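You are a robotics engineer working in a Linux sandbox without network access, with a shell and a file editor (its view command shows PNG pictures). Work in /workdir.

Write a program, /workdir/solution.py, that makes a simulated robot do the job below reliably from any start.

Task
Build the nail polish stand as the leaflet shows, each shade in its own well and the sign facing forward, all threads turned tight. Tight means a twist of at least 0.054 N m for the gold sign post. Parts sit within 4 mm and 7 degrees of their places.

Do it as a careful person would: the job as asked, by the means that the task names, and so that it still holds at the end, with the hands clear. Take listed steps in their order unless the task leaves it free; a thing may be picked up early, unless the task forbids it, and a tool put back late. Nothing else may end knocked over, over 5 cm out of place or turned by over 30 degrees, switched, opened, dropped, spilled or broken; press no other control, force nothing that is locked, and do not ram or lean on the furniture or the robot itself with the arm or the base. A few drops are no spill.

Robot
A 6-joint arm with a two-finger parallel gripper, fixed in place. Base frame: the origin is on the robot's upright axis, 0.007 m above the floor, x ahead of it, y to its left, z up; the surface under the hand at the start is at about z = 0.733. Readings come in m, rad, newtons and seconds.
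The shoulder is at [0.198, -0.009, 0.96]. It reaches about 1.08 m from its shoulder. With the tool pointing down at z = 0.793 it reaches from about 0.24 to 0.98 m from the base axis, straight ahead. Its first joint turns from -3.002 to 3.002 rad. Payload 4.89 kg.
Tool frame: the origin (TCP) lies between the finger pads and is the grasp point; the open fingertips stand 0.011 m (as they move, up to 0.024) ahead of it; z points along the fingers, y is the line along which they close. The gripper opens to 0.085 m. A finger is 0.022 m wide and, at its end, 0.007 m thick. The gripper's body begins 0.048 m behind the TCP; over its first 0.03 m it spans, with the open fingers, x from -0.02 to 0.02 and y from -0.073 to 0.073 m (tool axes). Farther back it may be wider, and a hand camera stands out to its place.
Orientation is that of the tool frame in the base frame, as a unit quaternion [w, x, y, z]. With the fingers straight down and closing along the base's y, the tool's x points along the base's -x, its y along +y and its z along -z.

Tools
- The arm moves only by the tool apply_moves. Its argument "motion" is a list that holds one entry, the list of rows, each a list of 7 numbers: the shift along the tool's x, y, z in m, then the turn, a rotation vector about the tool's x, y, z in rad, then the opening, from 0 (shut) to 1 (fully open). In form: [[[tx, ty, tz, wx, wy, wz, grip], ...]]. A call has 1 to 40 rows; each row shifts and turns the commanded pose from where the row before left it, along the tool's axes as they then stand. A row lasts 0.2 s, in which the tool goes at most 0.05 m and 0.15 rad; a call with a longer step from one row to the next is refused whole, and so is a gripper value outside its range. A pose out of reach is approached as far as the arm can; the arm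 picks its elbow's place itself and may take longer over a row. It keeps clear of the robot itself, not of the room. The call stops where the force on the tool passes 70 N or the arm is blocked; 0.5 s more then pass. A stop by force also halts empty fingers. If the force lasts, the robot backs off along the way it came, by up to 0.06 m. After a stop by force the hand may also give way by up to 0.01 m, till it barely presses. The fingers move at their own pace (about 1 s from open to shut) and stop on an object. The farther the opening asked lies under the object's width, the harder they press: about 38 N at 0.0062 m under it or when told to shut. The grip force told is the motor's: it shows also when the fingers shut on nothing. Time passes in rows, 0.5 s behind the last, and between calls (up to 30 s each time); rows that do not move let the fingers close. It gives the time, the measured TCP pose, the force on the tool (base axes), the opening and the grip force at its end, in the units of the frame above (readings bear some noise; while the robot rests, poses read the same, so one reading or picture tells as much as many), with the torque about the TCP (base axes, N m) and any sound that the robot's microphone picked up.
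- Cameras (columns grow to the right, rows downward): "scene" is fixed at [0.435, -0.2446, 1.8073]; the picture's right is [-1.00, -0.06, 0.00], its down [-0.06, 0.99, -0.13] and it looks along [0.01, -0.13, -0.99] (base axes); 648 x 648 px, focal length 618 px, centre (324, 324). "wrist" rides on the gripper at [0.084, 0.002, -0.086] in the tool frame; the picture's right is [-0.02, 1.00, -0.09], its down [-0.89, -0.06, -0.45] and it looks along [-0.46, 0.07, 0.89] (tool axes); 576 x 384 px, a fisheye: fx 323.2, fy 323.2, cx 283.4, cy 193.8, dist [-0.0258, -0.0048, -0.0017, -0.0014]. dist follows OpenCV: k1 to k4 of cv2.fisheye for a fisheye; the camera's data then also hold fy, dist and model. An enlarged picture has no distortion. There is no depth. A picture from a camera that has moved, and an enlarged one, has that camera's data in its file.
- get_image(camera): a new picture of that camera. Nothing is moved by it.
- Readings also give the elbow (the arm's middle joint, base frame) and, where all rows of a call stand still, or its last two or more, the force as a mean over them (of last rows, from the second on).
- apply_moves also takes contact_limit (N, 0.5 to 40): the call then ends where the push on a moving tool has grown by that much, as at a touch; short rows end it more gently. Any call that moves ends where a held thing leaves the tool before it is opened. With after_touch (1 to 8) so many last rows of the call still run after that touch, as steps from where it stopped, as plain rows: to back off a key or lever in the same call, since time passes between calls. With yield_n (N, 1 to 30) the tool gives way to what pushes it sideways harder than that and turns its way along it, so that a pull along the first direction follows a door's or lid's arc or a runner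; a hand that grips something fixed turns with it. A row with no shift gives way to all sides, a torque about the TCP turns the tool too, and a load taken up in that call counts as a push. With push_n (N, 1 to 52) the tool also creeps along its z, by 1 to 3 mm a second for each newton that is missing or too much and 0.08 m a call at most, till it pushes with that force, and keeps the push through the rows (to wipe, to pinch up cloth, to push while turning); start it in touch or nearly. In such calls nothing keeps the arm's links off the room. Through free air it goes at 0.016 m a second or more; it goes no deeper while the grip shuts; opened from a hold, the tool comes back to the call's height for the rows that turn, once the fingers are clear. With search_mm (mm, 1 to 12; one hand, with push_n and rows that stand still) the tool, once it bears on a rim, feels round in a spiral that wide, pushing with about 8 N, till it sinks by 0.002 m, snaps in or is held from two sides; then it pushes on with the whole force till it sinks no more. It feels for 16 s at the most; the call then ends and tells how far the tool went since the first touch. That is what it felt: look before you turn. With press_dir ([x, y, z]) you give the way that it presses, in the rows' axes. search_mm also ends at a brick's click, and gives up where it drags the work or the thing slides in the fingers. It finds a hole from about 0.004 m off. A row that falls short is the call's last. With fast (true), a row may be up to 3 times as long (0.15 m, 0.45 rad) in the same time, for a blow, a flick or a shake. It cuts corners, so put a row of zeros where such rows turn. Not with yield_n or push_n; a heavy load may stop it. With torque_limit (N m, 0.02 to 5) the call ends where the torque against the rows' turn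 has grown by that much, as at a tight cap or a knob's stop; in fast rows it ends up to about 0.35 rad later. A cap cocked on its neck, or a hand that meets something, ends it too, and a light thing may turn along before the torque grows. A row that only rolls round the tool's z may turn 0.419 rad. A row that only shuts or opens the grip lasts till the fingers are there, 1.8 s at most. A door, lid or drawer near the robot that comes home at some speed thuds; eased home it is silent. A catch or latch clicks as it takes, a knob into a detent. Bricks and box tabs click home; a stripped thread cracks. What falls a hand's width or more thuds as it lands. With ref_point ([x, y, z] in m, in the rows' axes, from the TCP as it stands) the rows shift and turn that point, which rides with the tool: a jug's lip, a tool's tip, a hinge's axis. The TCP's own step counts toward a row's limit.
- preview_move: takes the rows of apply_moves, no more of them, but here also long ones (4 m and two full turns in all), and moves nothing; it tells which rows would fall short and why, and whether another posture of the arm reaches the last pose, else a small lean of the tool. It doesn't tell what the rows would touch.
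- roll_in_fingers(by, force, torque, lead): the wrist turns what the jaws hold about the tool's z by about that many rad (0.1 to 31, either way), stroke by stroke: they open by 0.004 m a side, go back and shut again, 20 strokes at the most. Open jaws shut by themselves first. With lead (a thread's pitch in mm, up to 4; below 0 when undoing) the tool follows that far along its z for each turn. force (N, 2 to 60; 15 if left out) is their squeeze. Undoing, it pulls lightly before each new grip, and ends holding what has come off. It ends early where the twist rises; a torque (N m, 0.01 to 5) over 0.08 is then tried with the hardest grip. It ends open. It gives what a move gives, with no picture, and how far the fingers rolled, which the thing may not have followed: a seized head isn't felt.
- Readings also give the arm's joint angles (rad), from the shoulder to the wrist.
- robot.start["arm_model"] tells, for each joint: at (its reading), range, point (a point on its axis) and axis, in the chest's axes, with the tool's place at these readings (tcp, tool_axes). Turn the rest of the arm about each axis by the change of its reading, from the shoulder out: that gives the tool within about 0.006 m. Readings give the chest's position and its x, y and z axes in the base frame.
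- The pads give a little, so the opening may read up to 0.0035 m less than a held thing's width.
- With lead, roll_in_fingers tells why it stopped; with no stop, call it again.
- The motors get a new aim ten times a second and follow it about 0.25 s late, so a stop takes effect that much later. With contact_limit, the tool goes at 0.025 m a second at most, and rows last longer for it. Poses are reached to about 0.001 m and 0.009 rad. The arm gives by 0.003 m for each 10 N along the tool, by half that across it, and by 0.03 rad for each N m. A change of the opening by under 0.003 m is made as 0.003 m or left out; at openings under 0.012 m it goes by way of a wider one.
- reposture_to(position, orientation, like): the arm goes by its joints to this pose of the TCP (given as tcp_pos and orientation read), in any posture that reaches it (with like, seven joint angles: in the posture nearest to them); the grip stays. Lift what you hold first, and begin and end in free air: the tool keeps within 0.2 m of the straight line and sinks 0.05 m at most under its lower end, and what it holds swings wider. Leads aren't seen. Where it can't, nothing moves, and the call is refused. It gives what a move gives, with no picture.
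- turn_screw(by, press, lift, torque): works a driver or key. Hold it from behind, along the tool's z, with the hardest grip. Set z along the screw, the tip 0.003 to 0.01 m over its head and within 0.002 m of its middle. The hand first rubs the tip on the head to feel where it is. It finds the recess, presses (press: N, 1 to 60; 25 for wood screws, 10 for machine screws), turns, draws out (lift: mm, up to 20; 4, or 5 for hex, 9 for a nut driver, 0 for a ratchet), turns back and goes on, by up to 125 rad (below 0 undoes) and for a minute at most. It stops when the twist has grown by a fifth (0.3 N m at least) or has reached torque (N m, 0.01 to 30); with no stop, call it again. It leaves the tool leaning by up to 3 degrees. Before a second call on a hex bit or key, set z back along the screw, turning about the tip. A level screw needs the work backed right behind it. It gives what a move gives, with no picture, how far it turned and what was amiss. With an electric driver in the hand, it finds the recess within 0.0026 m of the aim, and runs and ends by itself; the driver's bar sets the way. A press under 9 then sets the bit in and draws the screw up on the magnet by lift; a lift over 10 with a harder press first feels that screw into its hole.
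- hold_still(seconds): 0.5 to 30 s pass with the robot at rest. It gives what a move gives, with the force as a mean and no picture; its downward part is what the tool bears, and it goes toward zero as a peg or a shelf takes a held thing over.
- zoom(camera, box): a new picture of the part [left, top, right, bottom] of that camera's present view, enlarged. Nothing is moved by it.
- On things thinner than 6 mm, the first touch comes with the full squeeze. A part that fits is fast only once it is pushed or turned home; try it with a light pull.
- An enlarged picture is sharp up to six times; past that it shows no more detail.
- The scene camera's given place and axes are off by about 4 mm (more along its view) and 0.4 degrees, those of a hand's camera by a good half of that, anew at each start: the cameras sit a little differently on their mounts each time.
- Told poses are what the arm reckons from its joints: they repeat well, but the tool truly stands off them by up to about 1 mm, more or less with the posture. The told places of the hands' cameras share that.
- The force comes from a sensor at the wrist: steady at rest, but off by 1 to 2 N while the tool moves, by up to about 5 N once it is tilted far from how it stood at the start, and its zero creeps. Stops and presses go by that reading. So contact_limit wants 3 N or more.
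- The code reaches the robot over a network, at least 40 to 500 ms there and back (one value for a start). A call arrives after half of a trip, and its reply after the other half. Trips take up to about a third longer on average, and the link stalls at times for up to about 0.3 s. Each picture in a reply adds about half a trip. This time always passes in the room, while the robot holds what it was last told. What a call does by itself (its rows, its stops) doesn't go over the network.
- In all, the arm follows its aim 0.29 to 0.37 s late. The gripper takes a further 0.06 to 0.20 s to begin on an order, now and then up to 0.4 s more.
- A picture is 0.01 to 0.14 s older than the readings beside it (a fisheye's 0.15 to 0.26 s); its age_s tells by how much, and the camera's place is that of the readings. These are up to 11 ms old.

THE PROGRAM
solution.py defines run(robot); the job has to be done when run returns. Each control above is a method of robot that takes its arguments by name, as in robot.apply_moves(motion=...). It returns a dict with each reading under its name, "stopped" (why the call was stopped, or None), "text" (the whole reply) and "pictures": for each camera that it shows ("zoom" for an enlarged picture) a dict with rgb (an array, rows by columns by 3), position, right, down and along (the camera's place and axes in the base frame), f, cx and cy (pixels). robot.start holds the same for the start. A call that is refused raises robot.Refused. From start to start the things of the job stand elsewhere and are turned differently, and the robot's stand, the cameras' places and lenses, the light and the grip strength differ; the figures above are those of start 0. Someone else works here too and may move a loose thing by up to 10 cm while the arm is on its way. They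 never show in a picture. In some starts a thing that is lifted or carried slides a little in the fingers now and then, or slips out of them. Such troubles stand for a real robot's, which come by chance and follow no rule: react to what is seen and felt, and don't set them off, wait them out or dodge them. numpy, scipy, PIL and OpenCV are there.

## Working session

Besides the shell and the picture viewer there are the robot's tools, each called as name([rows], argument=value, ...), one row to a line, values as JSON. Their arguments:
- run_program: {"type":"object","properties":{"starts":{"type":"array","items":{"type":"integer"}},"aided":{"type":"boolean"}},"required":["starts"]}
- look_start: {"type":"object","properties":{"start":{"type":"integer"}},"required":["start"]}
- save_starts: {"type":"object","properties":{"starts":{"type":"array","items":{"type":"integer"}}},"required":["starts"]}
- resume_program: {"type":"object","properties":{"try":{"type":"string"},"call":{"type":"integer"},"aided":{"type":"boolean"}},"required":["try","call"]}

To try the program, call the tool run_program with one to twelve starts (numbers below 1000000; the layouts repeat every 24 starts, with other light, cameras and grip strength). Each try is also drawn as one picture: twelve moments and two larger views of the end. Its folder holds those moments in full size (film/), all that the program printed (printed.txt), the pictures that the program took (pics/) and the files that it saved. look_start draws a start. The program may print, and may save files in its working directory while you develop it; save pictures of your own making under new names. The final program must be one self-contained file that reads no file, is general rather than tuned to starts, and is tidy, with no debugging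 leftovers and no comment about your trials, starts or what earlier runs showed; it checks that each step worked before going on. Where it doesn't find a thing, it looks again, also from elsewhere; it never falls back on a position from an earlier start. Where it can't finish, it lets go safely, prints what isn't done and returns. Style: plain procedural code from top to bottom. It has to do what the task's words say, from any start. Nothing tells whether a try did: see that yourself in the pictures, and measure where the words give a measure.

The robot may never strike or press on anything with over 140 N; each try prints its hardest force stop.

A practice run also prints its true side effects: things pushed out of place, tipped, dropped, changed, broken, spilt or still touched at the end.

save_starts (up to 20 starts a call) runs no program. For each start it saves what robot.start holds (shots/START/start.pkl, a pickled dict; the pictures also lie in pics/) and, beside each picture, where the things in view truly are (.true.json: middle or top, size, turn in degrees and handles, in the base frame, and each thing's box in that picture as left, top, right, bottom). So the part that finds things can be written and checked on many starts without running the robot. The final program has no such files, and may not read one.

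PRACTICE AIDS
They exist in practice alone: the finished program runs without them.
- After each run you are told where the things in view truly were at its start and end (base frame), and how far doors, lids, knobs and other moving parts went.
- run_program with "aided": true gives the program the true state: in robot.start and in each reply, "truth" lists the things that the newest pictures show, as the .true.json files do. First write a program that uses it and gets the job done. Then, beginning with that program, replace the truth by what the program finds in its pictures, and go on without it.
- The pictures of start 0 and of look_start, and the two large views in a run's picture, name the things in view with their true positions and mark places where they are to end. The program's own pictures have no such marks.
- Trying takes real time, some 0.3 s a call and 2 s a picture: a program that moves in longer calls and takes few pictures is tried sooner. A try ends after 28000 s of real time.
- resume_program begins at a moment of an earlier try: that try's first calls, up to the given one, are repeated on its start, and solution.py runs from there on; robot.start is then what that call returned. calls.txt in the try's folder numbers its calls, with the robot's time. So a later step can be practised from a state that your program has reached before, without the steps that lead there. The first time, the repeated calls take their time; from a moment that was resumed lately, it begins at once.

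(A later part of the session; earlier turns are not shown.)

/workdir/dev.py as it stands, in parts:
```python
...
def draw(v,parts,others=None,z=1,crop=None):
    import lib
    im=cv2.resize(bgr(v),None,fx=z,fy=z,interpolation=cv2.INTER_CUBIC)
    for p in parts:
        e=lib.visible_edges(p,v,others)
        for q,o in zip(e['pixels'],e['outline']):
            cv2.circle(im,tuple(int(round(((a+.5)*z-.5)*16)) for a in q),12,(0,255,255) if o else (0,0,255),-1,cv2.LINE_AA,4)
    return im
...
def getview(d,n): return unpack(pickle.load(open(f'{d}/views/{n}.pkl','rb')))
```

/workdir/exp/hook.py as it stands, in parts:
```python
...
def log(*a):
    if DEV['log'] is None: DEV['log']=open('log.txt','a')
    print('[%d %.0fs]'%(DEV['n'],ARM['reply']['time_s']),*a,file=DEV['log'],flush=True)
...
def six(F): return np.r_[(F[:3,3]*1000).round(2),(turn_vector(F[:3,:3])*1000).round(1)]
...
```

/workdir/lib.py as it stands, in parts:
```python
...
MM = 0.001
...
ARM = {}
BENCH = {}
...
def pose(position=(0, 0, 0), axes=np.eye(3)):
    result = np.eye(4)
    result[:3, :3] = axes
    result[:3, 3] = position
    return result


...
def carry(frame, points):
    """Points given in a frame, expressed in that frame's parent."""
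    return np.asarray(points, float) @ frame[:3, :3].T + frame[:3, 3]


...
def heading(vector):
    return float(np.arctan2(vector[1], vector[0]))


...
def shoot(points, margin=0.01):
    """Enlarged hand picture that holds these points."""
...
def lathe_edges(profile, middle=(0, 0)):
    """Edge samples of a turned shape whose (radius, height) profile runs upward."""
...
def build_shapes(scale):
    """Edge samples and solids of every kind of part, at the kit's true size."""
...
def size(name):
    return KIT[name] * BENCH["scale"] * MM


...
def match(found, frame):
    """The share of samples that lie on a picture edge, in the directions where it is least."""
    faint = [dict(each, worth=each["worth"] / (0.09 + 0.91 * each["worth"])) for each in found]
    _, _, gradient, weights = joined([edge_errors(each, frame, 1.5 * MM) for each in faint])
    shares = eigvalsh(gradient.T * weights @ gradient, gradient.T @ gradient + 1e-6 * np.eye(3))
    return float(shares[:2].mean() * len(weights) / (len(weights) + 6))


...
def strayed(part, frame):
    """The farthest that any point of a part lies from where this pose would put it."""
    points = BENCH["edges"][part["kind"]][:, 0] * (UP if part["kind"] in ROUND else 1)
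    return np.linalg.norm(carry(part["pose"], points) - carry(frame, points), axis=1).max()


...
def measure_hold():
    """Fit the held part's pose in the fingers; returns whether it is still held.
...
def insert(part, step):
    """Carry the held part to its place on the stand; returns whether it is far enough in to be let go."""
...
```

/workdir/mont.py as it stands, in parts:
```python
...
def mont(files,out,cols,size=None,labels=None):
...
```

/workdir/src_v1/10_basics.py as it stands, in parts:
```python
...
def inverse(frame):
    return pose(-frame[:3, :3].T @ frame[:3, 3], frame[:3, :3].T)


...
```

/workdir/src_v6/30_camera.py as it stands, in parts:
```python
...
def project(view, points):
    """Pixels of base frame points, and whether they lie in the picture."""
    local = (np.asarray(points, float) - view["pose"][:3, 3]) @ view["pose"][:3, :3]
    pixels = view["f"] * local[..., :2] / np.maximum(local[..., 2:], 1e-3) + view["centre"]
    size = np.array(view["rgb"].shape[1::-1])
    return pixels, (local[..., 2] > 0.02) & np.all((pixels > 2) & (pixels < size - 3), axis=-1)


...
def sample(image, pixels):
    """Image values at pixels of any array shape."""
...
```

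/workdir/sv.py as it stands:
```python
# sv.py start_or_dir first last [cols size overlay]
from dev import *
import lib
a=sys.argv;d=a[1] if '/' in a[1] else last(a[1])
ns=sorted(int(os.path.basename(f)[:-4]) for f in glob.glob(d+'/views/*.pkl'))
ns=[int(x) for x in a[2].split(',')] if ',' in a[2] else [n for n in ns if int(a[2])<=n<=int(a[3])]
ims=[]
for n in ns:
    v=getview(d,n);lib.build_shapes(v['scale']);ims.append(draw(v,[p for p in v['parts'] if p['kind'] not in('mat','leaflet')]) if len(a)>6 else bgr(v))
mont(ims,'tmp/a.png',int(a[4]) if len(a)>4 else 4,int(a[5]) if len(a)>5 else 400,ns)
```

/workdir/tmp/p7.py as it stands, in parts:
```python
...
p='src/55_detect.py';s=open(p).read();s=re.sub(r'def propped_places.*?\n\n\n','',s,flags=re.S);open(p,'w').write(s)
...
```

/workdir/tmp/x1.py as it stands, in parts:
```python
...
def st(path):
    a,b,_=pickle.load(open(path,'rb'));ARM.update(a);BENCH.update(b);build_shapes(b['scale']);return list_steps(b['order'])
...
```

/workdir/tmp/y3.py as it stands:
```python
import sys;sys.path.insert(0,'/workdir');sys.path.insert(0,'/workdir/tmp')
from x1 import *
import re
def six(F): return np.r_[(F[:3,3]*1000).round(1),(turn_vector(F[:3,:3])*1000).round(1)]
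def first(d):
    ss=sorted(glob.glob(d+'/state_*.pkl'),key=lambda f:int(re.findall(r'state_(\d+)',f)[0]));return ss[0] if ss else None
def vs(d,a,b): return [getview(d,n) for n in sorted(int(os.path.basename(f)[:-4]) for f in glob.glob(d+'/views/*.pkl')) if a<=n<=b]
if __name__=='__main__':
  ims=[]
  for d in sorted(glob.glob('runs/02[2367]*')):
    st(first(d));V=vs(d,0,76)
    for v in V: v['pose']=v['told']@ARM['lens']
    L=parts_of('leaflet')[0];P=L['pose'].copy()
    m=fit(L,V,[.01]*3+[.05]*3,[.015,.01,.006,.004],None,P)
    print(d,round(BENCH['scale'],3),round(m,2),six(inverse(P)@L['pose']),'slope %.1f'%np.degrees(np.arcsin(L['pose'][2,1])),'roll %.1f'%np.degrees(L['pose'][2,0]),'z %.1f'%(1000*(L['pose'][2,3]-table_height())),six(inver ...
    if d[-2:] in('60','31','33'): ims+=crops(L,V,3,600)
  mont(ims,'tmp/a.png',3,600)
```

run_program(starts=[60,26,53,34])

```text
start 60: the program ran to its end; ended at 1420 s after 542 calls; force stops 0; side effects: none; picture: runs/031_start60/film.png
truly, at the start (base frame, m): pink stepped side middle [0.348, -0.58, 0.805], turned -85.0 degrees; pink stepped side middle [0.353, -0.636, 0.805], turned -85.0 degrees; cream bottle rail middle [0.307, -0.37, 0.763], turned 9.0 degrees; cream bottle rail middle [0.284, -0.443, 0.763], turned -163.0 degrees; cream bottle rail middle [0.295, -0.526, 0.763], turned 8.0 degrees; red nail polish middle [0.607, -0.361, 0.79], turned -52.0 degrees; orange nail polish middle [0.818, -0.537, 0.79], turned -142.0 degrees; yellow nail polish middle [0.941, -0.451, 0.79], turned 106.0 degrees; pink nail polish middle [0.661, -0.372, 0.79], turned 51.0 degrees; green nail polish middle [0.924, -0.54, 0.79], turned 83.0 degrees; teal nail polish middle [0.772,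 -0.308, 0.79], turned 164.0 degrees; blue nail polish middle [0.733, -0.437, 0.79], turned 36.0 degrees; purple nail polish middle [0.534, -0.336, 0.79], turned 142.0 degrees; white nail polish middle [0.915, -0.336, 0.79], turned 19.0 degrees; grey nail polish middle [0.454, -0.39, 0.79], turned -45.0 degrees; brown nail polish middle [0.867, -0.316, 0.79], turned 43.0 degrees
truly, at the end (base frame, m): pink stepped side middle [0.672, -0.505, 0.81], turned 180.0 degrees; pink stepped side middle [0.478, -0.504, 0.81], turned 180.0 degrees; cream bottle rail middle [0.575, -0.551, 0.854], turned 0.0 degrees; cream bottle rail middle [0.576, -0.505, 0.822], turned 180.0 degrees; cream bottle rail middle [0.576, -0.459, 0.791], turned -1.0 degrees; red nail polish middle [0.641, -0.459, 0.822], turned -50.0 degrees; orange nail polish middle [0.598, -0.459, 0.822], turned 166.0 degrees; yellow nail polish middle [0.555, -0.458, 0.822], turned 79.0 degrees; pink nail polish middle [0.511, -0.459, 0.822], turned 47.0 degrees; green nail polish middle [0.641, -0.505, 0.854], turned 64.0 degrees; teal nail polish middle [0.597, -0.506, 0.854], turned 157.0 degrees; blue nail polish middle [0.554, -0.505, 0.854], turned 29.0 degrees; purple nail polish middle [0.51, -0.504, 0.854], turned 135.0 degrees; white nail polish middle [0.641, -0.552, 0.885], turned -23.0 degrees; grey nail polish middle [0.598, -0.551, 0.885], turned -43.0 degrees; brown nail polish middle [0.553, -0.551, 0.885], turned 45.0 degrees
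The stand is built.

start 26: the program ran to its end; ended at 1270 s after 500 calls; force stops 0; side effects: none; picture: runs/031_start26/film.png
truly, at the start (base frame, m): pink stepped side middle [0.244, -0.535, 0.794], turned -91.0 degrees; pink stepped side middle [0.243, -0.589, 0.794], turned -91.0 degrees; cream bottle rail middle [0.203, -0.348, 0.753], turned -9.0 degrees; cream bottle rail middle [0.208, -0.416, 0.753], turned -4.0 degrees; cream bottle rail middle [0.19, -0.677, 0.74], turned 4.0 degrees; red nail polish middle [0.605, -0.466, 0.779], turned 94.0 degrees; orange nail polish middle [0.491, -0.319, 0.779], turned -41.0 degrees; yellow nail polish middle [0.643, -0.312, 0.779], turned 11.0 degrees; pink nail polish middle [0.8, -0.401, 0.779], turned 130.0 degrees; green nail polish middle [0.77, -0.426, 0.779], turned 73.0 degrees; teal nail polish middle [0.819, -0.53, 0.779], turned 80.0 degrees; blue nail polish middle [0.426, -0.341, 0.779], turned 42.0 degrees; purple nail polish middle [0.803, -0.351, 0.779], turned -136.0 degrees; white nail polish middle [0.558, -0.365, 0.779], turned -25.0 degrees; grey nail polish middle [0.713, -0.471, 0.779], turned 119.0 degrees; brown nail polish middle [0.74, -0.323, 0.779], turned -142.0 degrees
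truly, at the end (base frame, m): pink stepped side middle [0.552, -0.485, 0.798], turned 179.0 degrees; pink stepped side middle [0.365, -0.48, 0.798], turned 179.0 degrees; cream bottle rail middle [0.459, -0.483, 0.81], turned -1.0 degrees; cream bottle rail middle [0.46, -0.439, 0.78], turned -2.0 degrees; cream bottle rail middle [0.458, -0.526, 0.841], turned -1.0 degrees; red nail polish middle [0.523, -0.441, 0.81], turned 86.0 degrees; orange nail polish middle [0.481, -0.44, 0.81], turned -43.0 degrees; yellow nail polish middle [0.439, -0.438, 0.81], turned 10.0 degrees; pink nail polish middle [0.397, -0.437, 0.81], turned 131.0 degrees; green nail polish middle [0.522, -0.485, 0.84], turned 85.0 degrees; teal nail polish middle [0.48, -0.483, 0.84], turned 37.0 degrees; blue nail polish middle [0.438, -0.482, 0.84], turned 41.0 degrees; purple nail polish middle [0.396, -0.481, 0.84], turned -140.0 degrees; white nail polish middle [0.521, -0.528, 0.871], turned -24.0 degrees; grey nail polish middle [0.479, -0.527, 0.871], turned 124.0 degrees; brown nail polish middle [0.436, -0.525, 0.871], turned -137.0 degrees
The stand is built.

start 53: the program ran to its end; ended at 1282 s after 507 calls; force stops 0; side effects: none; picture: runs/031_start53/film.png
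truly, at the start (base frame, m): pink stepped side middle [0.256, -0.543, 0.796], turned -86.0 degrees; pink stepped side middle [0.26, -0.598, 0.796], turned -86.0 degrees; cream bottle rail middle [0.209, -0.328, 0.755], turned -8.0 degrees; cream bottle rail middle [0.2, -0.423, 0.755], turned 6.0 degrees; cream bottle rail middle [0.215, -0.482, 0.755], turned 5.0 degrees; red nail polish middle [0.701, -0.26, 0.769], turned 163.0 degrees; orange nail polish middle [0.694, -0.468, 0.781], turned 174.0 degrees; yellow nail polish middle [0.4, -0.301, 0.781], turned 174.0 degrees; pink nail polish middle [0.75, -0.46, 0.781], turned 17.0 degrees; green nail polish middle [0.406, -0.352, 0.781], turned 115.0 degrees; teal nail polish middle [0.789, -0.301, 0.781], turned -77.0 degrees; blue nail polish middle [0.805, -0.462, 0.781], turned -76.0 degrees; purple nail polish middle [0.748, -0.326, 0.781], turned 161.0 degrees; white nail polish middle [0.675, -0.432, 0.781], turned 95.0 degrees; grey nail polish middle [0.857, -0.443, 0.769], turned 87.0 degrees; brown nail polish middle [0.553, -0.322, 0.781], turned -140.0 degrees
truly, at the end (base frame, m): pink stepped side middle [0.562, -0.464, 0.8], turned -176.0 degrees; pink stepped side middle [0.373, -0.477, 0.8], turned -176.0 degrees; cream bottle rail middle [0.465, -0.427, 0.782], turned 4.0 degrees; cream bottle rail middle [0.471, -0.515, 0.844], turned 4.0 degrees; cream bottle rail middle [0.467, -0.471, 0.813], turned 4.0 degrees; red nail polish middle [0.528, -0.423, 0.812], turned 164.0 degrees; orange nail polish middle [0.486, -0.425, 0.812], turned 172.0 degrees; yellow nail polish middle [0.443, -0.428, 0.812], turned 172.0 degrees; pink nail polish middle [0.401, -0.432, 0.812], turned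 17.0 degrees; green nail polish middle [0.531, -0.466, 0.843], turned 110.0 degrees; teal nail polish middle [0.489, -0.469, 0.843], turned -72.0 degrees; blue nail polish middle [0.447, -0.473, 0.843], turned -82.0 degrees; purple nail polish middle [0.404, -0.476, 0.843], turned 153.0 degrees; white nail polish middle [0.535, -0.51, 0.874], turned 96.0 degrees; grey nail polish middle [0.492, -0.513, 0.874], turned 85.0 degrees; brown nail polish middle [0.449, -0.516, 0.874], turned -134.0 degrees
The stand is built.

start 34: the program ran to its end; ended at 1180 s after 502 calls; force stops 0; side effects: none; picture: runs/031_start34/film.png
truly, at the start (base frame, m): pink stepped side middle [0.158, -0.676, 0.796], turned -88.0 degrees; pink stepped side middle [0.147, -0.713, 0.796], turned -83.0 degrees; cream bottle rail middle [0.096, -0.467, 0.754], turned 2.0 degrees; cream bottle rail middle [0.134, -0.543, 0.754], turned 179.0 degrees; cream bottle rail middle [0.119, -0.611, 0.754], turned 2.0 degrees; red nail polish middle [0.634, -0.435, 0.781], turned 34.0 degrees; orange nail polish middle [0.395, -0.434, 0.781], turned -169.0 degrees; yellow nail polish middle [0.544, -0.509, 0.781], turned 151.0 degrees; pink nail polish middle [0.353, -0.45, 0.781], turned -177.0 degrees; green nail polish middle [0.763, -0.539, 0.781], turned -45.0 degrees; teal nail polish middle [0.558, -0.598, 0.781], turned -127.0 degrees; blue nail polish middle [0.663, -0.612, 0.781], turned -143.0 degrees; purple nail polish middle [0.583, -0.43, 0.781], turned 12.0 degrees; white nail polish middle [0.711, -0.66, 0.781], turned -148.0 degrees; grey nail polish middle [0.419, -0.51, 0.781], turned -129.0 degrees; brown nail polish middle [0.721, -0.528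, 0.781], turned 132.0 degrees
truly, at the end (base frame, m): pink stepped side middle [0.283, -0.614, 0.8], turned -178.0 degrees; pink stepped side middle [0.478, -0.609, 0.8], turned -178.0 degrees; cream bottle rail middle [0.379, -0.566, 0.781], turned 2.0 degrees; cream bottle rail middle [0.382, -0.658, 0.845], turned -178.0 degrees; cream bottle rail middle [0.38, -0.612, 0.813], turned 2.0 degrees; red nail polish middle [0.445, -0.564, 0.813], turned 34.0 degrees; orange nail polish middle [0.4, -0.566, 0.813], turned -135.0 degrees; yellow nail polish middle [0.356, -0.567, 0.813], turned 156.0 degrees; pink nail polish middle [0.313, -0.568, 0.813], turned -180.0 degrees; green nail polish middle [0.446, -0.61, 0.845], turned -53.0 degrees; teal nail polish middle [0.402, -0.611, 0.845], turned -132.0 degrees; blue nail polish middle [0.358, -0.612, 0.845], turned -146.0 degrees; purple nail polish middle [0.314, -0.614, 0.845], turned 18.0 degrees; white nail polish middle [0.447, -0.656, 0.877], turned -164.0 degrees; grey nail polish middle [0.403, -0.657, 0.877], turned -133.0 degrees; brown nail polish middle [0.359, -0.658, 0.877], turned 130.0 degrees
The stand is built.
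```

```bash
cd /workdir && python3 sm.py 60 26 53 34 | cut -c1-190
```

```text
===== /workdir/runs/031_start60
   rail 3 [0.92, 0.9, 0.89];   post 2 [0.93, 0.88, 0.3, 0.41];   side 2 [0.87, 0.85, 0.37, 0.33];   bottle 12 [0.92, 0.89, 0.88, 0.87, 0.85, 0.83, 0.83, 0.83, 0.82, 0.78, 0.78, 0.72];   sign
[76 178s] STEP early sign 0 [-231.9 156.6 -28.2] cost 0.75 total 1.33 [-211.6 38.7 -15.6] 
[86 242s] hold 86 0.77 [ 3.79 -0.01 4.28 -0.5 -31.8 1.1 ] 0.0049 <early sign
[120 428s] stand 120 0.85 [ -2.45 -2.38 0.01 0. 0. -27.3 ] <left post
[149 598s] stand 149 0.88 [ -6.51 4.17 -0.03 0. 0. -58.8 ] <right post
[232 776s] touched [ -0.72 -0.43 -10.27 1.8 2.2 0.4 ] [-0.2, -0.2, 0.0] <back rail
[234 781s] FIND AGAIN rail [ 268.9 -142.8 -16.4] <back rail
   rail 1 [0.97]
[245 811s] found rail 0.97 [295.4 -83.3 -16.2] [ 0.2804 -0.4296 0.764 ] [-0. -0. 1.] <back rail
[245 811s] STEP back rail 1 [295.4 -83.3 -16.2] fit cost 0.04 total 0.12 spare 0.016 [-0. -0. 1.] 
[342 1014s] STEP green bottle 0 [-348.2 21.6 -16.2] relocate cost 0.60 total 3.81 spare 0.016 [224.4 -41.8 -16.2] [-0. -0. 1.] 
[356 1051s] STEP green bottle 1 [224.1 -42.6 -16.2] fit cost 0.02 total 0.03 spare 0.016 [-0. 0. 1.] 
[424 1185s] hold 424 0.83 [ 0.27 -0.07 1.69 1. -0. 0. ] 0.0139 <purple bottle
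[531 1393s] glance sign 531 0.91 [ 0.53 -0.07 -0.33 27.1 -9.5 -0.6 ] <sign
R18.1 R6.70 0.26 0.01 R18.1 R6.70 0.27 0.02 | glance 0.69/0.88; hold 0.64/0.83; stand 0.80/0.91; gap post 4.30/4.40; gap side 0.25/1.07; gap rail -0.25/-0.15; gap bottle -0.70/-0.50; gap sig
===== /workdir/runs/031_start26
   rail 3 [0.91, 0.91, 0.9];   post 2 [0.93, 0.87, 0.44, 0.33];   side 2 [0.83, 0.83, 0.39];   bottle 12 [0.88, 0.88, 0.85, 0.84, 0.84, 0.83, 0.81, 0.81, 0.8, 0.78, 0.77, 0.68, 0.45, 0.38]; 
[489 1238s] glance sign 489 0.9 [ 0.03 0.61 0.18 43.5 8.3 2.6 ] <sign
[499 1265s] glance sign 491 0.9 [ 0.46 0.68 1.35 44. -0.4 0.2 ] <sign
R18.1 R9.44 0.18 0.02 R17.9 R9.80 0.19 0.01 | glance 0.71/0.88; hold 0.62/0.82; stand 0.81/0.91; gap post 4.30/4.60; gap side -0.20/-0.12; gap rail -0.70/-0.50; gap bottle -0.20/0.05; gap si
===== /workdir/runs/031_start53
   rail 3 [0.85, 0.82, 0.8];   post 2 [0.87, 0.87, 0.32];   side 2 [0.81, 0.8, 0.33];   bottle 12 [0.84, 0.82, 0.82, 0.8, 0.78, 0.79, 0.77, 0.77, 0.74, 0.73, 0.71, 0.71];   sign 1 [0.81, 0.4
[254 787s] hold 254 0.65 [-0.43 0.22 0.09 -0.6 93.1 0. ] 0.014 <white bottle
[433 1128s] hold 433 0.66 [ 2.24 0.07 -1.89 -0.9 0. 0. ] 0.0136 <orange bottle
[496 1250s] glance sign 496 0.89 [ 0.23 0.67 0.5 49.4 7.8 -0.9 ] <sign
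[506 1277s] glance side 498 0.64 [-0.1 0.97 -0.31 11.4 0.3 2.5 ] <sign
[506 1277s] glance sign 498 0.89 [ 0.35 0.57 0.98 44.9 2.6 -0.6 ] <sign
R18.1 R6.30 0.29 0.00 R17.9 R6.30 0.31 0.00 | glance 0.64/0.86; hold 0.63/0.81; stand 0.70/0.89; gap post 4.10/4.10; gap side -0.25/-0.12; gap rail -0.20/-0.15; gap bottle -0.40/0.40; gap si
===== /workdir/runs/031_start34
   rail 3 [0.85, 0.84, 0.83];   post 2 [0.91, 0.89, 0.49, 0.47];   side 2 [0.83, 0.77, 0.46];   bottle 12 [0.85, 0.8, 0.8, 0.78, 0.77, 0.76, 0.76, 0.77, 0.78, 0.74, 0.75, 0.7];   sign 1 [0.8
[292 797s] hold 292 0.74 [ 3.11 -0.31 8.92 0.5 0. -0.1 ] 0.0145 <brown bottle
[307 824s] hold 307 0.77 [ 0.7 -0.13 6.97 1. -59.3 0. ] 0.0145 <black bottle
[311 829s] hold 311 0.72 [ 4.15 -0.05 10.3 0.4 0. 0. ] 0.0145 <black bottle
[491 1149s] glance sign 491 0.91 [ 0.09 0.57 0.24 32.4 3.1 0.5 ] <sign
[501 1175s] glance black bottle 493 0.51 [ 0.7 0.6 -0.71 -12.4 -13.1 0. ] <sign
[501 1175s] glance sign 493 0.89 [ 0.28 0.33 1.04 25.9 -0.7 1.5 ] <sign
R17.9 R3.15 0.19 0.13 R18.1 R2.23 0.41 0.01 | glance 0.51/0.86; hold 0.65/0.81; stand 0.81/0.89; gap post 3.70/3.85; gap side -0.05/0.10; gap rail -0.80/-0.45; gap bottle -9.50/-0.25; gap si
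```

View /workdir/runs/031_start60/film.png

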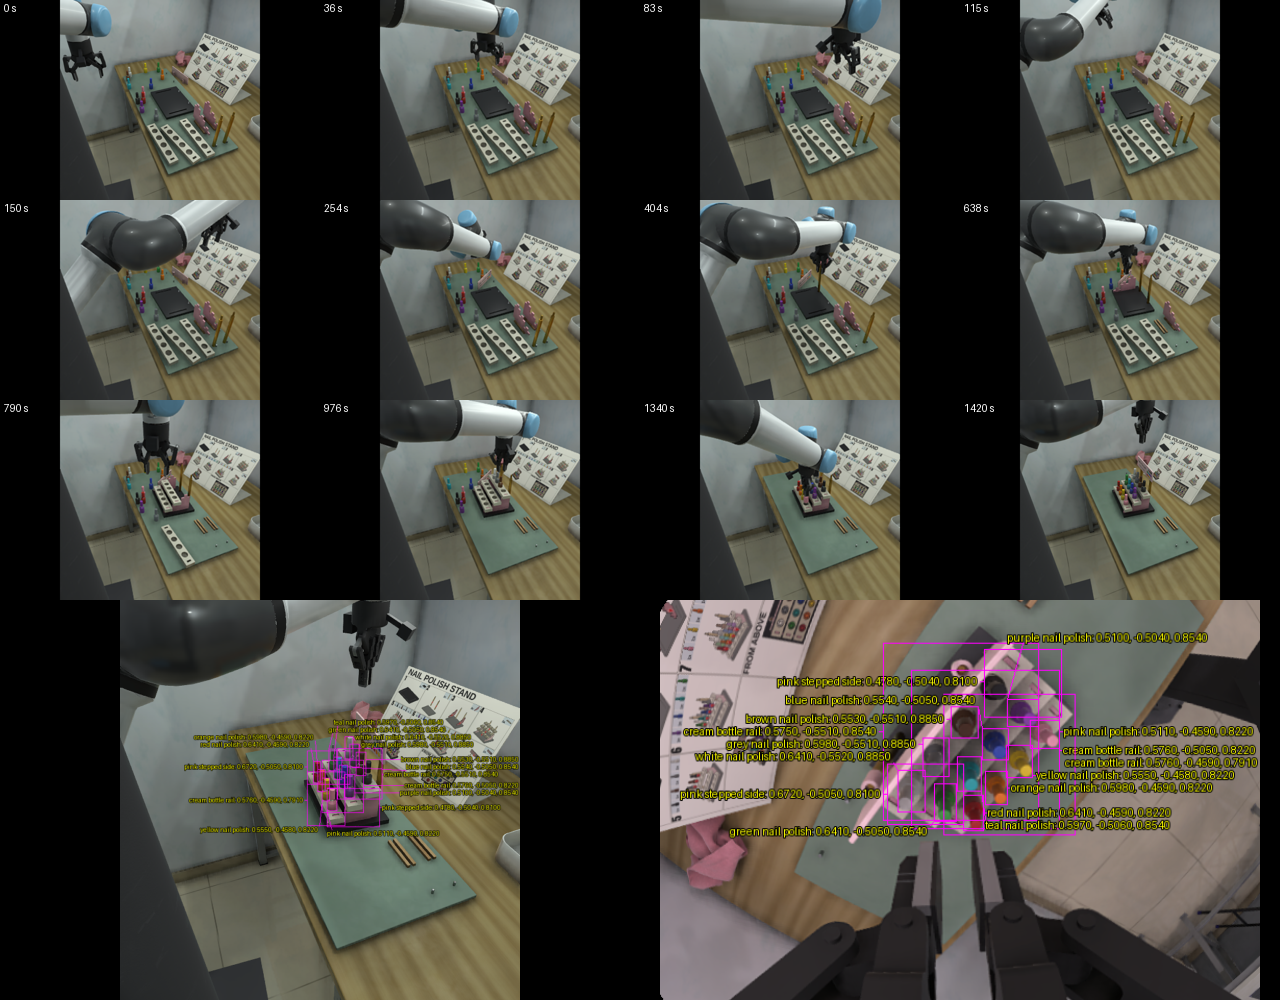

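```bash
cd /workdir && export OMP_NUM_THREADS=1 OPENBLAS_NUM_THREADS=1; awk '/^\[(28[0-9]|29[0-9]|30[0-9]|31[0-5]) /' runs/031_start34/log.txt | sed 's/  */ /g' | cut -c1-150; python3 sv.py runs/031_start34 288,292,304,307,311,314 0 3 450 1
```

```text
[280 776s] glance brown bottle 280 0.84 [-0.12 0.27 0. -0. -0. 0.4 ]
[281 779s] shut 0.0145 0.014410459060769635 [-0.3, 0.0, 0.4]
[283 782s] hold 283 0.78 [ 0.12 0.53 -0.33 -1.8 0. -0. ] 0.0145
[283 782s] level 0.077 0.07 17
[285 788s] hold 285 0.81 [-0.02 0.08 -0.02 0.1 0. 0. ] 0.0145
[286 788s] stand 286 0.95 [-0.21 0.28 -0.02 0. -0. 0.3 ]
[288 791s] hold 288 0.79 [0.03 0.04 0.07 0.3 0. 0. ] 0.0145
[289 791s] stand 289 0.93 [-0.09 -0.16 -0.05 0. -0. -0.5 ]
[290 794s] miss [-0.25 -0.05]
[291 797s] pressed [ 0.66 0.02 -0.37 2. -2.6 3.6 ] [0.1, -0.1, 2.6] False
[292 797s] hold 292 0.74 [ 3.11 -0.31 8.92 0.5 0. -0.1 ] 0.0145
[292 797s] gaps [-9.5]
[295 802s] stand 295 0.92 [ 0.39 0.05 -0.05 0. -0. 0.4 ]
[295 802s] glance brown bottle 295 0.86 [ 0.27 -0.05 -0.44 -0.7 1.4 0. ]
[295 802s] SAVE step real 1366 cpu 85
[295 802s] STEP black bottle 0 [ -94. -145.7 -16.3] fit cost 0.00 total 0.02 spare 0.016 [0. 0. 1.]
[297 807s] glance black bottle 297 0.85 [-0.31 0.23 0. -0. -0. -0.3 ]
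[299 811s] glance black bottle 299 0.85 [ 0.03 -0.11 -0. -0. -0. -2.1 ]
[300 813s] shut 0.0145 0.014410459060769635 [-0.7, -0.1, 0.7]
[302 817s] hold 302 0.81 [-0.19 0.08 -0.57 0.2 0. 0. ] 0.0145
[302 817s] level 0.077 0 11
[304 822s] hold 304 0.74 [ 0.02 0.08 -0.14 -0.1 0. 0. ] 0.0145
[305 822s] stand 305 0.91 [-0.07 0.11 -0.02 -0. 0. -0.5 ]
[307 824s] hold 307 0.77 [ 0.7 -0.13 6.97 1. -59.3 0. ] 0.0145
[308 824s] stand 308 0.9 [-0.05 0.06 -0.02 -0. 0. 0.4 ]
[309 826s] miss [ 0.09 -0.27]
[310 829s] pressed [ 0.41 -0.03 6.14 2.3 1. -2.2 ] [-0.3, -0.7, 1.5] True
[311 829s] hold 311 0.72 [ 4.15 -0.05 10.3 0.4 0. 0. ] 0.0145
[311 829s] gaps [-4.2]
[314 834s] stand 314 0.9 [ 0.3 -0.02 -0.16 -0. 0. -0.1 ]
[314 834s] glance black bottle 314 0.75 [ 0.13 -0.35 -0.26 -2.6 -1.1 -0.2 ]
[314 834s] SAVE step real 1408 cpu 86
[314 834s] STEP green bottle 0 [-384.5 -72.1 -16.1] fit cost 0.00 total 0.01 spare 0.016 [0. 0. 1.]
```

View /workdir/tmp/a.png

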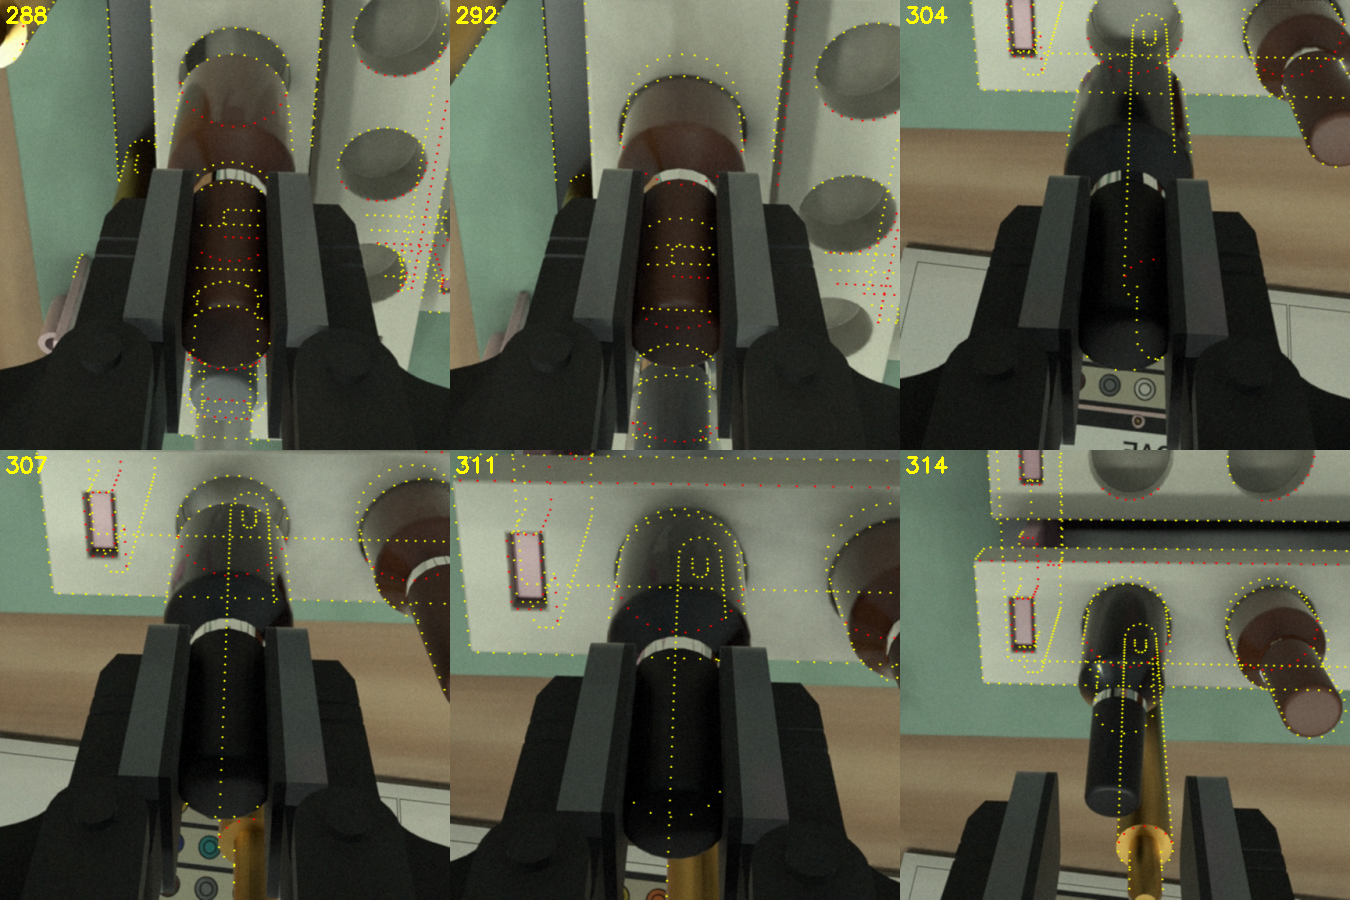

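```bash
cd /workdir && export OMP_NUM_THREADS=1 OPENBLAS_NUM_THREADS=1 && cat src/30_camera.py | sed -n 1,83p && cat > tmp/z5.py <<'E'
import sys;sys.path.insert(0,'/workdir');sys.path.insert(0,'/workdir/tmp')
from y3 import *
ims=[]
for d in ('runs/031_start34','runs/031_start53'):
    st(first(d));L=open(d+'/log.txt').read()
    ns=[(m[1],int(m[2])) for m in re.finditer(r'STEP (\w+ bottle) 0.*\n.*glance \w+ bottle (\d+)',L)]
    for name,n in ns:
        v=getview(d,n);p=[q for q in getview(d,n+2)['parts'] if q.get('name')==name][0]
        e=carry(inverse(p['pose']),v['pose'][:3,3]);a=heading(e)
        A,H=np.meshgrid(a+np.linspace(-1.3,1.3,80),np.arange(50,32,-.1))
        r=size('cap_r');pts=carry(p['pose'],np.c_[r*np.cos(A).ravel(),r*np.sin(A).ravel(),H.ravel()*MM*BENCH['scale']])
        im=np.clip(sample(v['rgb'],project(v,pts)[0]).reshape(*A.shape,3)*1.5,0,255).astype(np.uint8).copy()
        for h in range(34,50,2): im[(50-h)*10,:4 if h!=40 else 12]=(255,255,0)
        ims.append(im)
cv2.imwrite('tmp/a.png',np.vstack([np.hstack(ims[:12]),np.hstack(ims[12:24])])[...,::-1])
E
python3 tmp/z5.py
```

```text
# ------------------------------------------------------------------- cameras

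def told_pose(picture):
    axes = np.column_stack([picture["right"], picture["down"], picture["along"]])
    return pose(picture["position"], Rotation.from_matrix(axes).as_matrix())


def learn_mount(picture):
    """Average the hand camera's told place on the tool over all pictures."""
    ARM["mounts"].append(inverse(ARM["tool"]) @ told_pose(picture))
    mean = np.median(ARM["mounts"], axis=0)
    ARM["mount"] = pose(mean[:3, 3], Rotation.from_matrix(mean[:3, :3]).as_matrix())


def make_view(picture):
    """A picture with what is needed to project into it."""
    return dict(pose=told_pose(picture), f=picture["f"], rgb=np.asarray(picture["rgb"], np.float32),
                centre=np.array([picture["cx"], picture["cy"]]) - 0.5)


def project(view, points):
    """Pixels of base frame points, and whether they lie in the picture."""
    local = (np.asarray(points, float) - view["pose"][:3, 3]) @ view["pose"][:3, :3]
    pixels = view["f"] * local[..., :2] / np.maximum(local[..., 2:], 1e-3) + view["centre"]
    size = np.array(view["rgb"].shape[1::-1])
    return pixels, (local[..., 2] > 0.02) & np.all((pixels > 2) & (pixels < size - 3), axis=-1)


def rays_through(view, pixels):
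    return np.column_stack([(pixels - view["centre"]) / view["f"], np.ones(len(pixels))]) @ view["pose"][:3, :3].T


def sample(image, pixels):
    """Image values at pixels of any array shape."""
    flat = np.clip(pixels, -9, 9999).reshape(-1, 2).astype(np.float32)
    padded = np.zeros((len(flat) // 1024 * 1024 + 1024, 2), np.float32)
    padded[:len(flat)] = flat
    values = cv2.remap(image, padded.reshape(-1, 1024, 2), None, cv2.INTER_LINEAR,
                       borderMode=cv2.BORDER_REPLICATE)
    return values.reshape(len(padded), -1)[:len(flat)].reshape(pixels.shape[:-1] + image.shape[2:])


def camera_on(tool):
    return tool @ ARM["mount"] @ ARM["lens"]


def shoot_window(middle, half):
    """Enlarged hand picture of a square window, given as tangents off the camera's axis."""
    lens = ARM["fisheye"]
    centre = np.array([lens["cx"], lens["cy"]])
    size = np.array(lens["rgb"].shape[1::-1])
    half = max(half, size[0] / lens["f"] / 12)
    ticks = np.linspace(-half, half, 9)
    grid = np.stack(np.meshgrid(ticks, ticks), axis=-1) + middle
    angle = np.arctan(np.linalg.norm(grid, axis=-1, keepdims=True))
    bent = angle * (1 + sum(k * angle ** (2 * i + 2) for i, k in enumerate(lens["dist"])))
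    pixels = centre + lens["f"] * bent * unit(grid)
    low = np.clip([pixels[:, 0, 0].max(), pixels[0, :, 1].max()], 0, size - 30)
    high = np.clip([pixels[:, -1, 0].min(), pixels[-1, :, 1].min()], low + 30, size)
    box = [int(round(value)) for value in (*low, *high)]
    picture = ARM["robot"].zoom(camera="wrist", box=box)["pictures"]["zoom"]
    learn_mount(picture)
    told = told_pose(picture)
    tool = told @ inverse(ARM["mount"])
    return dict(make_view(picture), told=told, pose=told @ ARM["lens"], tool=tool,
                hand=placed(gripper_solids(ARM["width"]), tool))


def shoot(points, margin=0.01):
    """Enlarged hand picture that holds these points."""
    local = carry(inverse(camera_on(ARM["tool"])), np.reshape(points, (-1, 3)))
    depth = np.maximum(local[:, 2:], 0.03)
    low = np.clip(((local[:, :2] - margin) / depth).min(axis=0), -1.2, 1.2)
    high = np.clip(((local[:, :2] + margin) / depth).max(axis=0), -1.2, 1.2)
    return shoot_window((low + high) / 2, (high - low).max() / 2)


def viewpoint(target, yaw, pitch, distance):
    """Tool pose that puts a point this far from the camera, a little above its axis."""
    camera = camera_on(pose(axes=hand_axes(yaw, pitch)))
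    return pose(target - carry(camera, unit([0, -0.2, 1]) * distance), hand_axes(yaw, pitch))
```

View /workdir/tmp/a.png

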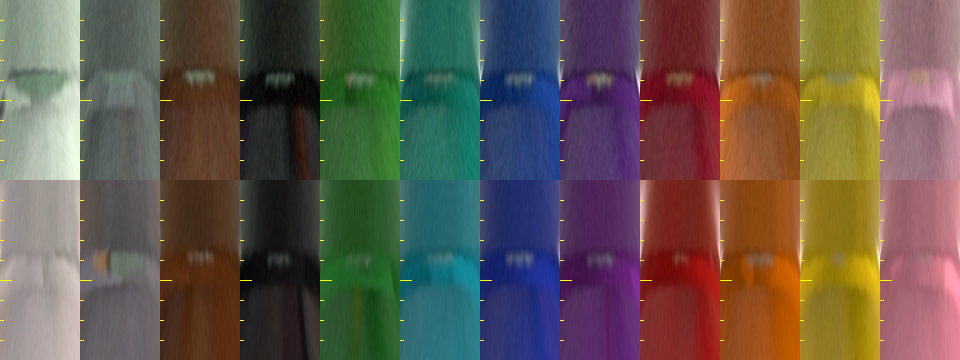

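```bash
cd /workdir && export OMP_NUM_THREADS=1 OPENBLAS_NUM_THREADS=1 && cat > tmp/z6.py <<'E'
# hold events with a large change, all kinds
import sys;sys.path.insert(0,'/workdir');sys.path.insert(0,'/workdir/tmp')
from y3 import *
def events(d):
    lab=None;out=[];k=0
    for l in open(d+'/log.txt'):
        m=re.match(r'.*STEP (.*?) (\d+) \[',l)
        if m: lab=m[1];k=0;ch=[];out.append((lab,ch))
        m=re.match(r'.*  hold (\d+) ([\d.]+) \[(.*)\]',l)
        if m: ch.append((int(m[1]),float(m[2]),np.array(m[3].split(),float)))
    return out
DD=sorted(glob.glob('runs/02[2367]*')+glob.glob('runs/03[1-9]*'))
if __name__=='__main__':
  N=0
  for d in DD:
    for lab,ch in events(d):
        N+=len(ch)
        for i,(n,q,v) in enumerate(ch):
            if np.abs(v[:3]).max()>2 or np.abs(v[3:]).max()>40: print(d[5:],lab,'%d/%d'%(i,len(ch)),n,q,v[[0,2,4]].round(1))
  print(N)
E
python3 tmp/z6.py
```

```text
023_start33 left side 2/4 146 0.86 [-0.7  3.4 36.1]
023_start33 right side 1/4 183 0.88 [ 2.7 -0.1 -2. ]
023_start33 sign 0/19 565 0.88 [  2.   -1.7 -85.2]
023_start39 middle rail 1/4 207 0.96 [0.  4.5 0.6]
023_start40 left side 1/4 140 0.85 [-0.8  6.3 29.5]
026_start27 left side 1/4 144 0.87 [-0.6  5.7 36.2]
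026_start27 black bottle 3/4 313 0.66 [ 3.1  9.8 -0. ]
026_start36 black bottle 3/4 309 0.68 [ 2.1 -2.   0. ]
026_start36 purple bottle 3/4 399 0.66 [ 2.2 -1.5 -0. ]
026_start47 right side 0/1 161 0.62 [4.8 5.8 0. ]
026_start47 front rail 1/4 202 0.97 [-0.1  2.2 -0. ]
026_start47 red bottle 0/1 423 0.82 [ 0.4 12.5 -0. ]
027_start30 brown bottle 3/4 291 0.66 [ 2.9  9.2 -0. ]
027_start30 sign 0/4 476 0.87 [ 0.1 14.1  0. ]
027_start30 sign 1/4 478 0.89 [-0.   4.1  0. ]
027_start31 middle rail 3/4 217 0.97 [ 0.   2.2 -0. ]
027_start31 purple bottle 3/4 390 0.68 [3.8 9.3 0. ]
027_start31 pink bottle 0/4 478 0.8 [-0.3  6.  -0. ]
027_start60 early sign 1/2 85 0.64 [4.5 4.  0. ]
027_start64 blue bottle 3/4 393 0.78 [-0.9  0.1 87.5]
031_start34 brown bottle 3/4 292 0.74 [3.1 8.9 0. ]
031_start34 black bottle 2/4 307 0.77 [  0.7   7.  -59.3]
031_start34 black bottle 3/4 311 0.72 [ 4.2 10.3  0. ]
031_start53 white bottle 3/4 254 0.65 [-0.4  0.1 93.1]
031_start53 orange bottle 3/4 433 0.66 [ 2.2 -1.9  0. ]
031_start60 early sign 1/2 86 0.77 [  3.8   4.3 -31.8]
1411
```

```bash
cd /workdir && export OMP_NUM_THREADS=1 OPENBLAS_NUM_THREADS=1 && cat > tmp/z7.py <<'E'
import sys;sys.path.insert(0,'/workdir');sys.path.insert(0,'/workdir/tmp')
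from z6 import *
base=lib.bottle_shape
def shape(copies,h=42.8):
    def f(k):
        e,s=base(k);return e+[lathe_edges([(k['cap_r']-1,h),(k['cap_r'],h),(k['cap_r'],h+1)])]*copies,s
    return f
cases=[];rng=np.random.default_rng(0)
for d in DD:
    for lab,ch in events(d):
        if 'bottle' in lab and len(ch)==4:
            for i in (1,2,3):
                big=np.abs(ch[i][2][:3]).max()>1.5 or np.abs(ch[i][2][3:]).max()>30
                if big or rng.random()<(.3 if lab[:4] in('blac','brow','whit') else .06): cases.append((d,lab,ch[1][0],ch[i][0],i))
def prep(d,lab,n0,n):
    v0,v=getview(d,n0),getview(d,n);build_shapes(v['scale'])
    hold=inverse(v0['tool'])@[p for p in v0['parts'] if p.get('name')==lab][0]['pose']
    BENCH['parts']=v['parts'];p=[p for p in v['parts'] if p.get('name')==lab][0];lib.shoot=lambda *a:v
    return p,hold
def go(p,hold,slide):
    ARM.update(held=p,hold=pose([0,0,-slide])@hold,span=.014);measure_hold()
    return strayed(dict(p,pose=ARM['hold']),hold)*1000,p['match']
if __name__=='__main__':
  print(len(cases))
  for c in map(int,sys.argv[1:]):
    lib.bottle_shape=shape(c);R=[]
    for d,lab,n0,n,i in cases:
        p,hold=prep(d,lab,n0,n);a=go(p,hold,0);b=go(p,hold,.005);R.append([i,*a,*b])
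        if a[0]>3: print('  ',d[5:],lab,n,i,np.round(a,2))
    R=np.array(R)
    for i in(1,2,3):
        r=R[R[:,0]==i];print(c,'stage',i,len(r),'false>1.5',(r[:,1]>1.5).sum(),'>3',(r[:,1]>3).sum(),'med %.2f match %.2f'%(np.median(r[:,1]),np.median(r[:,2])),'missed slide',(r[:,3]>2).sum(),flush=True)
E
timeout 570 python3 tmp/z7.py 0 1 3
```

```text
76
   023_start33 grey bottle 308 3 [3.1  0.64]
   023_start40 teal bottle 348 3 [8.   0.68]
   026_start27 black bottle 313 3 [10.05  0.66]
   026_start47 red bottle 452 3 [3.12 0.67]
   026_start47 orange bottle 473 3 [3.19 0.67]
   027_start30 brown bottle 291 3 [9.99 0.66]
   027_start31 purple bottle 390 3 [7.01 0.68]
   027_start64 blue bottle 393 3 [5.22 0.77]
   031_start34 brown bottle 292 3 [9.99 0.71]
   031_start34 black bottle 307 2 [7.52 0.78]
   031_start53 white bottle 254 3 [9.57 0.64]
   031_start53 orange bottle 433 3 [3.28 0.65]
0 stage 1 21 false>1.5 2 >3 0 med 0.33 match 0.81 missed slide 1
0 stage 2 16 false>1.5 1 >3 1 med 0.40 match 0.80 missed slide 2
0 stage 3 39 false>1.5 15 >3 11 med 0.62 match 0.66 missed slide 30
   026_start27 black bottle 313 3 [3.32 0.72]
   027_start64 blue bottle 393 3 [4.23 0.82]
   031_start34 black bottle 307 2 [10.56  0.78]
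1 stage 1 21 false>1.5 2 >3 0 med 0.37 match 0.84 missed slide 1
1 stage 2 16 false>1.5 1 >3 1 med 0.35 match 0.82 missed slide 0
1 stage 3 39 false>1.5 3 >3 2 med 0.39 match 0.72 missed slide 8
   026_start27 black bottle 313 3 [3.32 0.81]
   031_start34 black bottle 307 2 [10.49  0.81]
3 stage 1 21 false>1.5 2 >3 0 med 0.40 match 0.86 missed slide 1
3 stage 2 16 false>1.5 1 >3 1 med 0.35 match 0.85 missed slide 0
3 stage 3 39 false>1.5 2 >3 1 med 0.43 match 0.80 missed slide 4
```

```bash
cd /workdir && export OMP_NUM_THREADS=1 OPENBLAS_NUM_THREADS=1 && cat > tmp/z8.py <<'E'
from z7 import *
lib.bottle_shape=shape(3);ims=[]
f0=lib.fit;A=[]
def f(p,*a): m=f0(p,*a);A.append((round(m,2),dict(p)));return m
lib.fit=f
for d,n0,n in (('runs/031_start34',304,307),('runs/026_start27',306,313)):
    p,hold=prep(d,'black bottle',n0,n);v=lib.shoot();A.clear();go(p,hold,0)
    print([(m,six(inverse(v['tool'])@q['pose']@inverse(hold))[[0,2,4]].round(0).tolist()) for m,q in A])
    ims+=[draw(v,[A[0][1]],z=2),draw(v,[p],z=2)]
mont(ims,'tmp/a.png',2,600)
E
cd tmp && python3 -c "
import os,sys;sys.path.insert(0,'/workdir/tmp');os.chdir('/workdir');exec(open('tmp/z8.py').read())"
```

```text
[(0.76, [0.0, -0.0, 0.0]), (0.7, [-1.0, 4.0, -0.0]), (0.76, [-2.0, 6.0, -0.0]), (0.71, [2.0, 11.0, 0.0]), (0.72, [-4.0, 0.0, -0.0]), (0.74, [-2.0, 3.0, 0.0]), (0.77, [-4.0, 6.0, 0.0]), (0.81, [-4.0, 10.0, -0.0]), (0.61, [2.0, -0.0, -0.0]), (0.71, [5.0, 3.0, 0.0]), (0.72, [4.0, 6.0, -0.0]), (0.7, [3.0, 10.0, -0.0]), (0.77, [0.0, 0.0, 2.0]), (0.76, [1.0, 1.0, -90.0]), (0.72, [0.0, -0.0, 107.0]), (0.71, [0.0, 0.0, -256.0]), (0.43, [-2.0, 0.0, 214.0]), (0.8, [-2.0, 7.0, -16.0]), (0.79, [-1.0, 6.0, -37.0]), (0.66, [-1.0, 9.0, 66.0]), (0.75, [1.0, 7.0, -225.0]), (0.63, [-0.0, 8.0, 251.0])]
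[(0.76, [1.0, 2.0, -0.0]), (0.81, [0.0, 3.0, -0.0]), (0.71, [0.0, 6.0, 0.0]), (0.69, [-2.0, 9.0, -0.0]), (0.58, [-3.0, 1.0, 0.0]), (0.8, [-0.0, 4.0, 0.0]), (0.67, [-2.0, 7.0, 0.0]), (0.67, [-4.0, 10.0, 0.0]), (0.75, [4.0, -0.0, 0.0]), (0.67, [3.0, 3.0, -0.0]), (0.7, [1.0, 5.0, -0.0]), (0.6, [7.0, 12.0, 0.0]), (0.79, [1.0, 2.0, -10.0]), (0.81, [3.0, 1.0, -67.0]), (0.52, [0.0, 1.0, 92.0]), (0.55, [1.0, 2.0, -253.0]), (0.44, [-0.0, 0.0, 248.0]), (0.7, [-0.0, 8.0, -2.0]), (0.68, [-0.0, 7.0, -100.0]), (0.68, [-2.0, 7.0, 85.0]), (0.59, [2.0, 9.0, -233.0]), (0.53, [1.0, 9.0, 253.0])]
```

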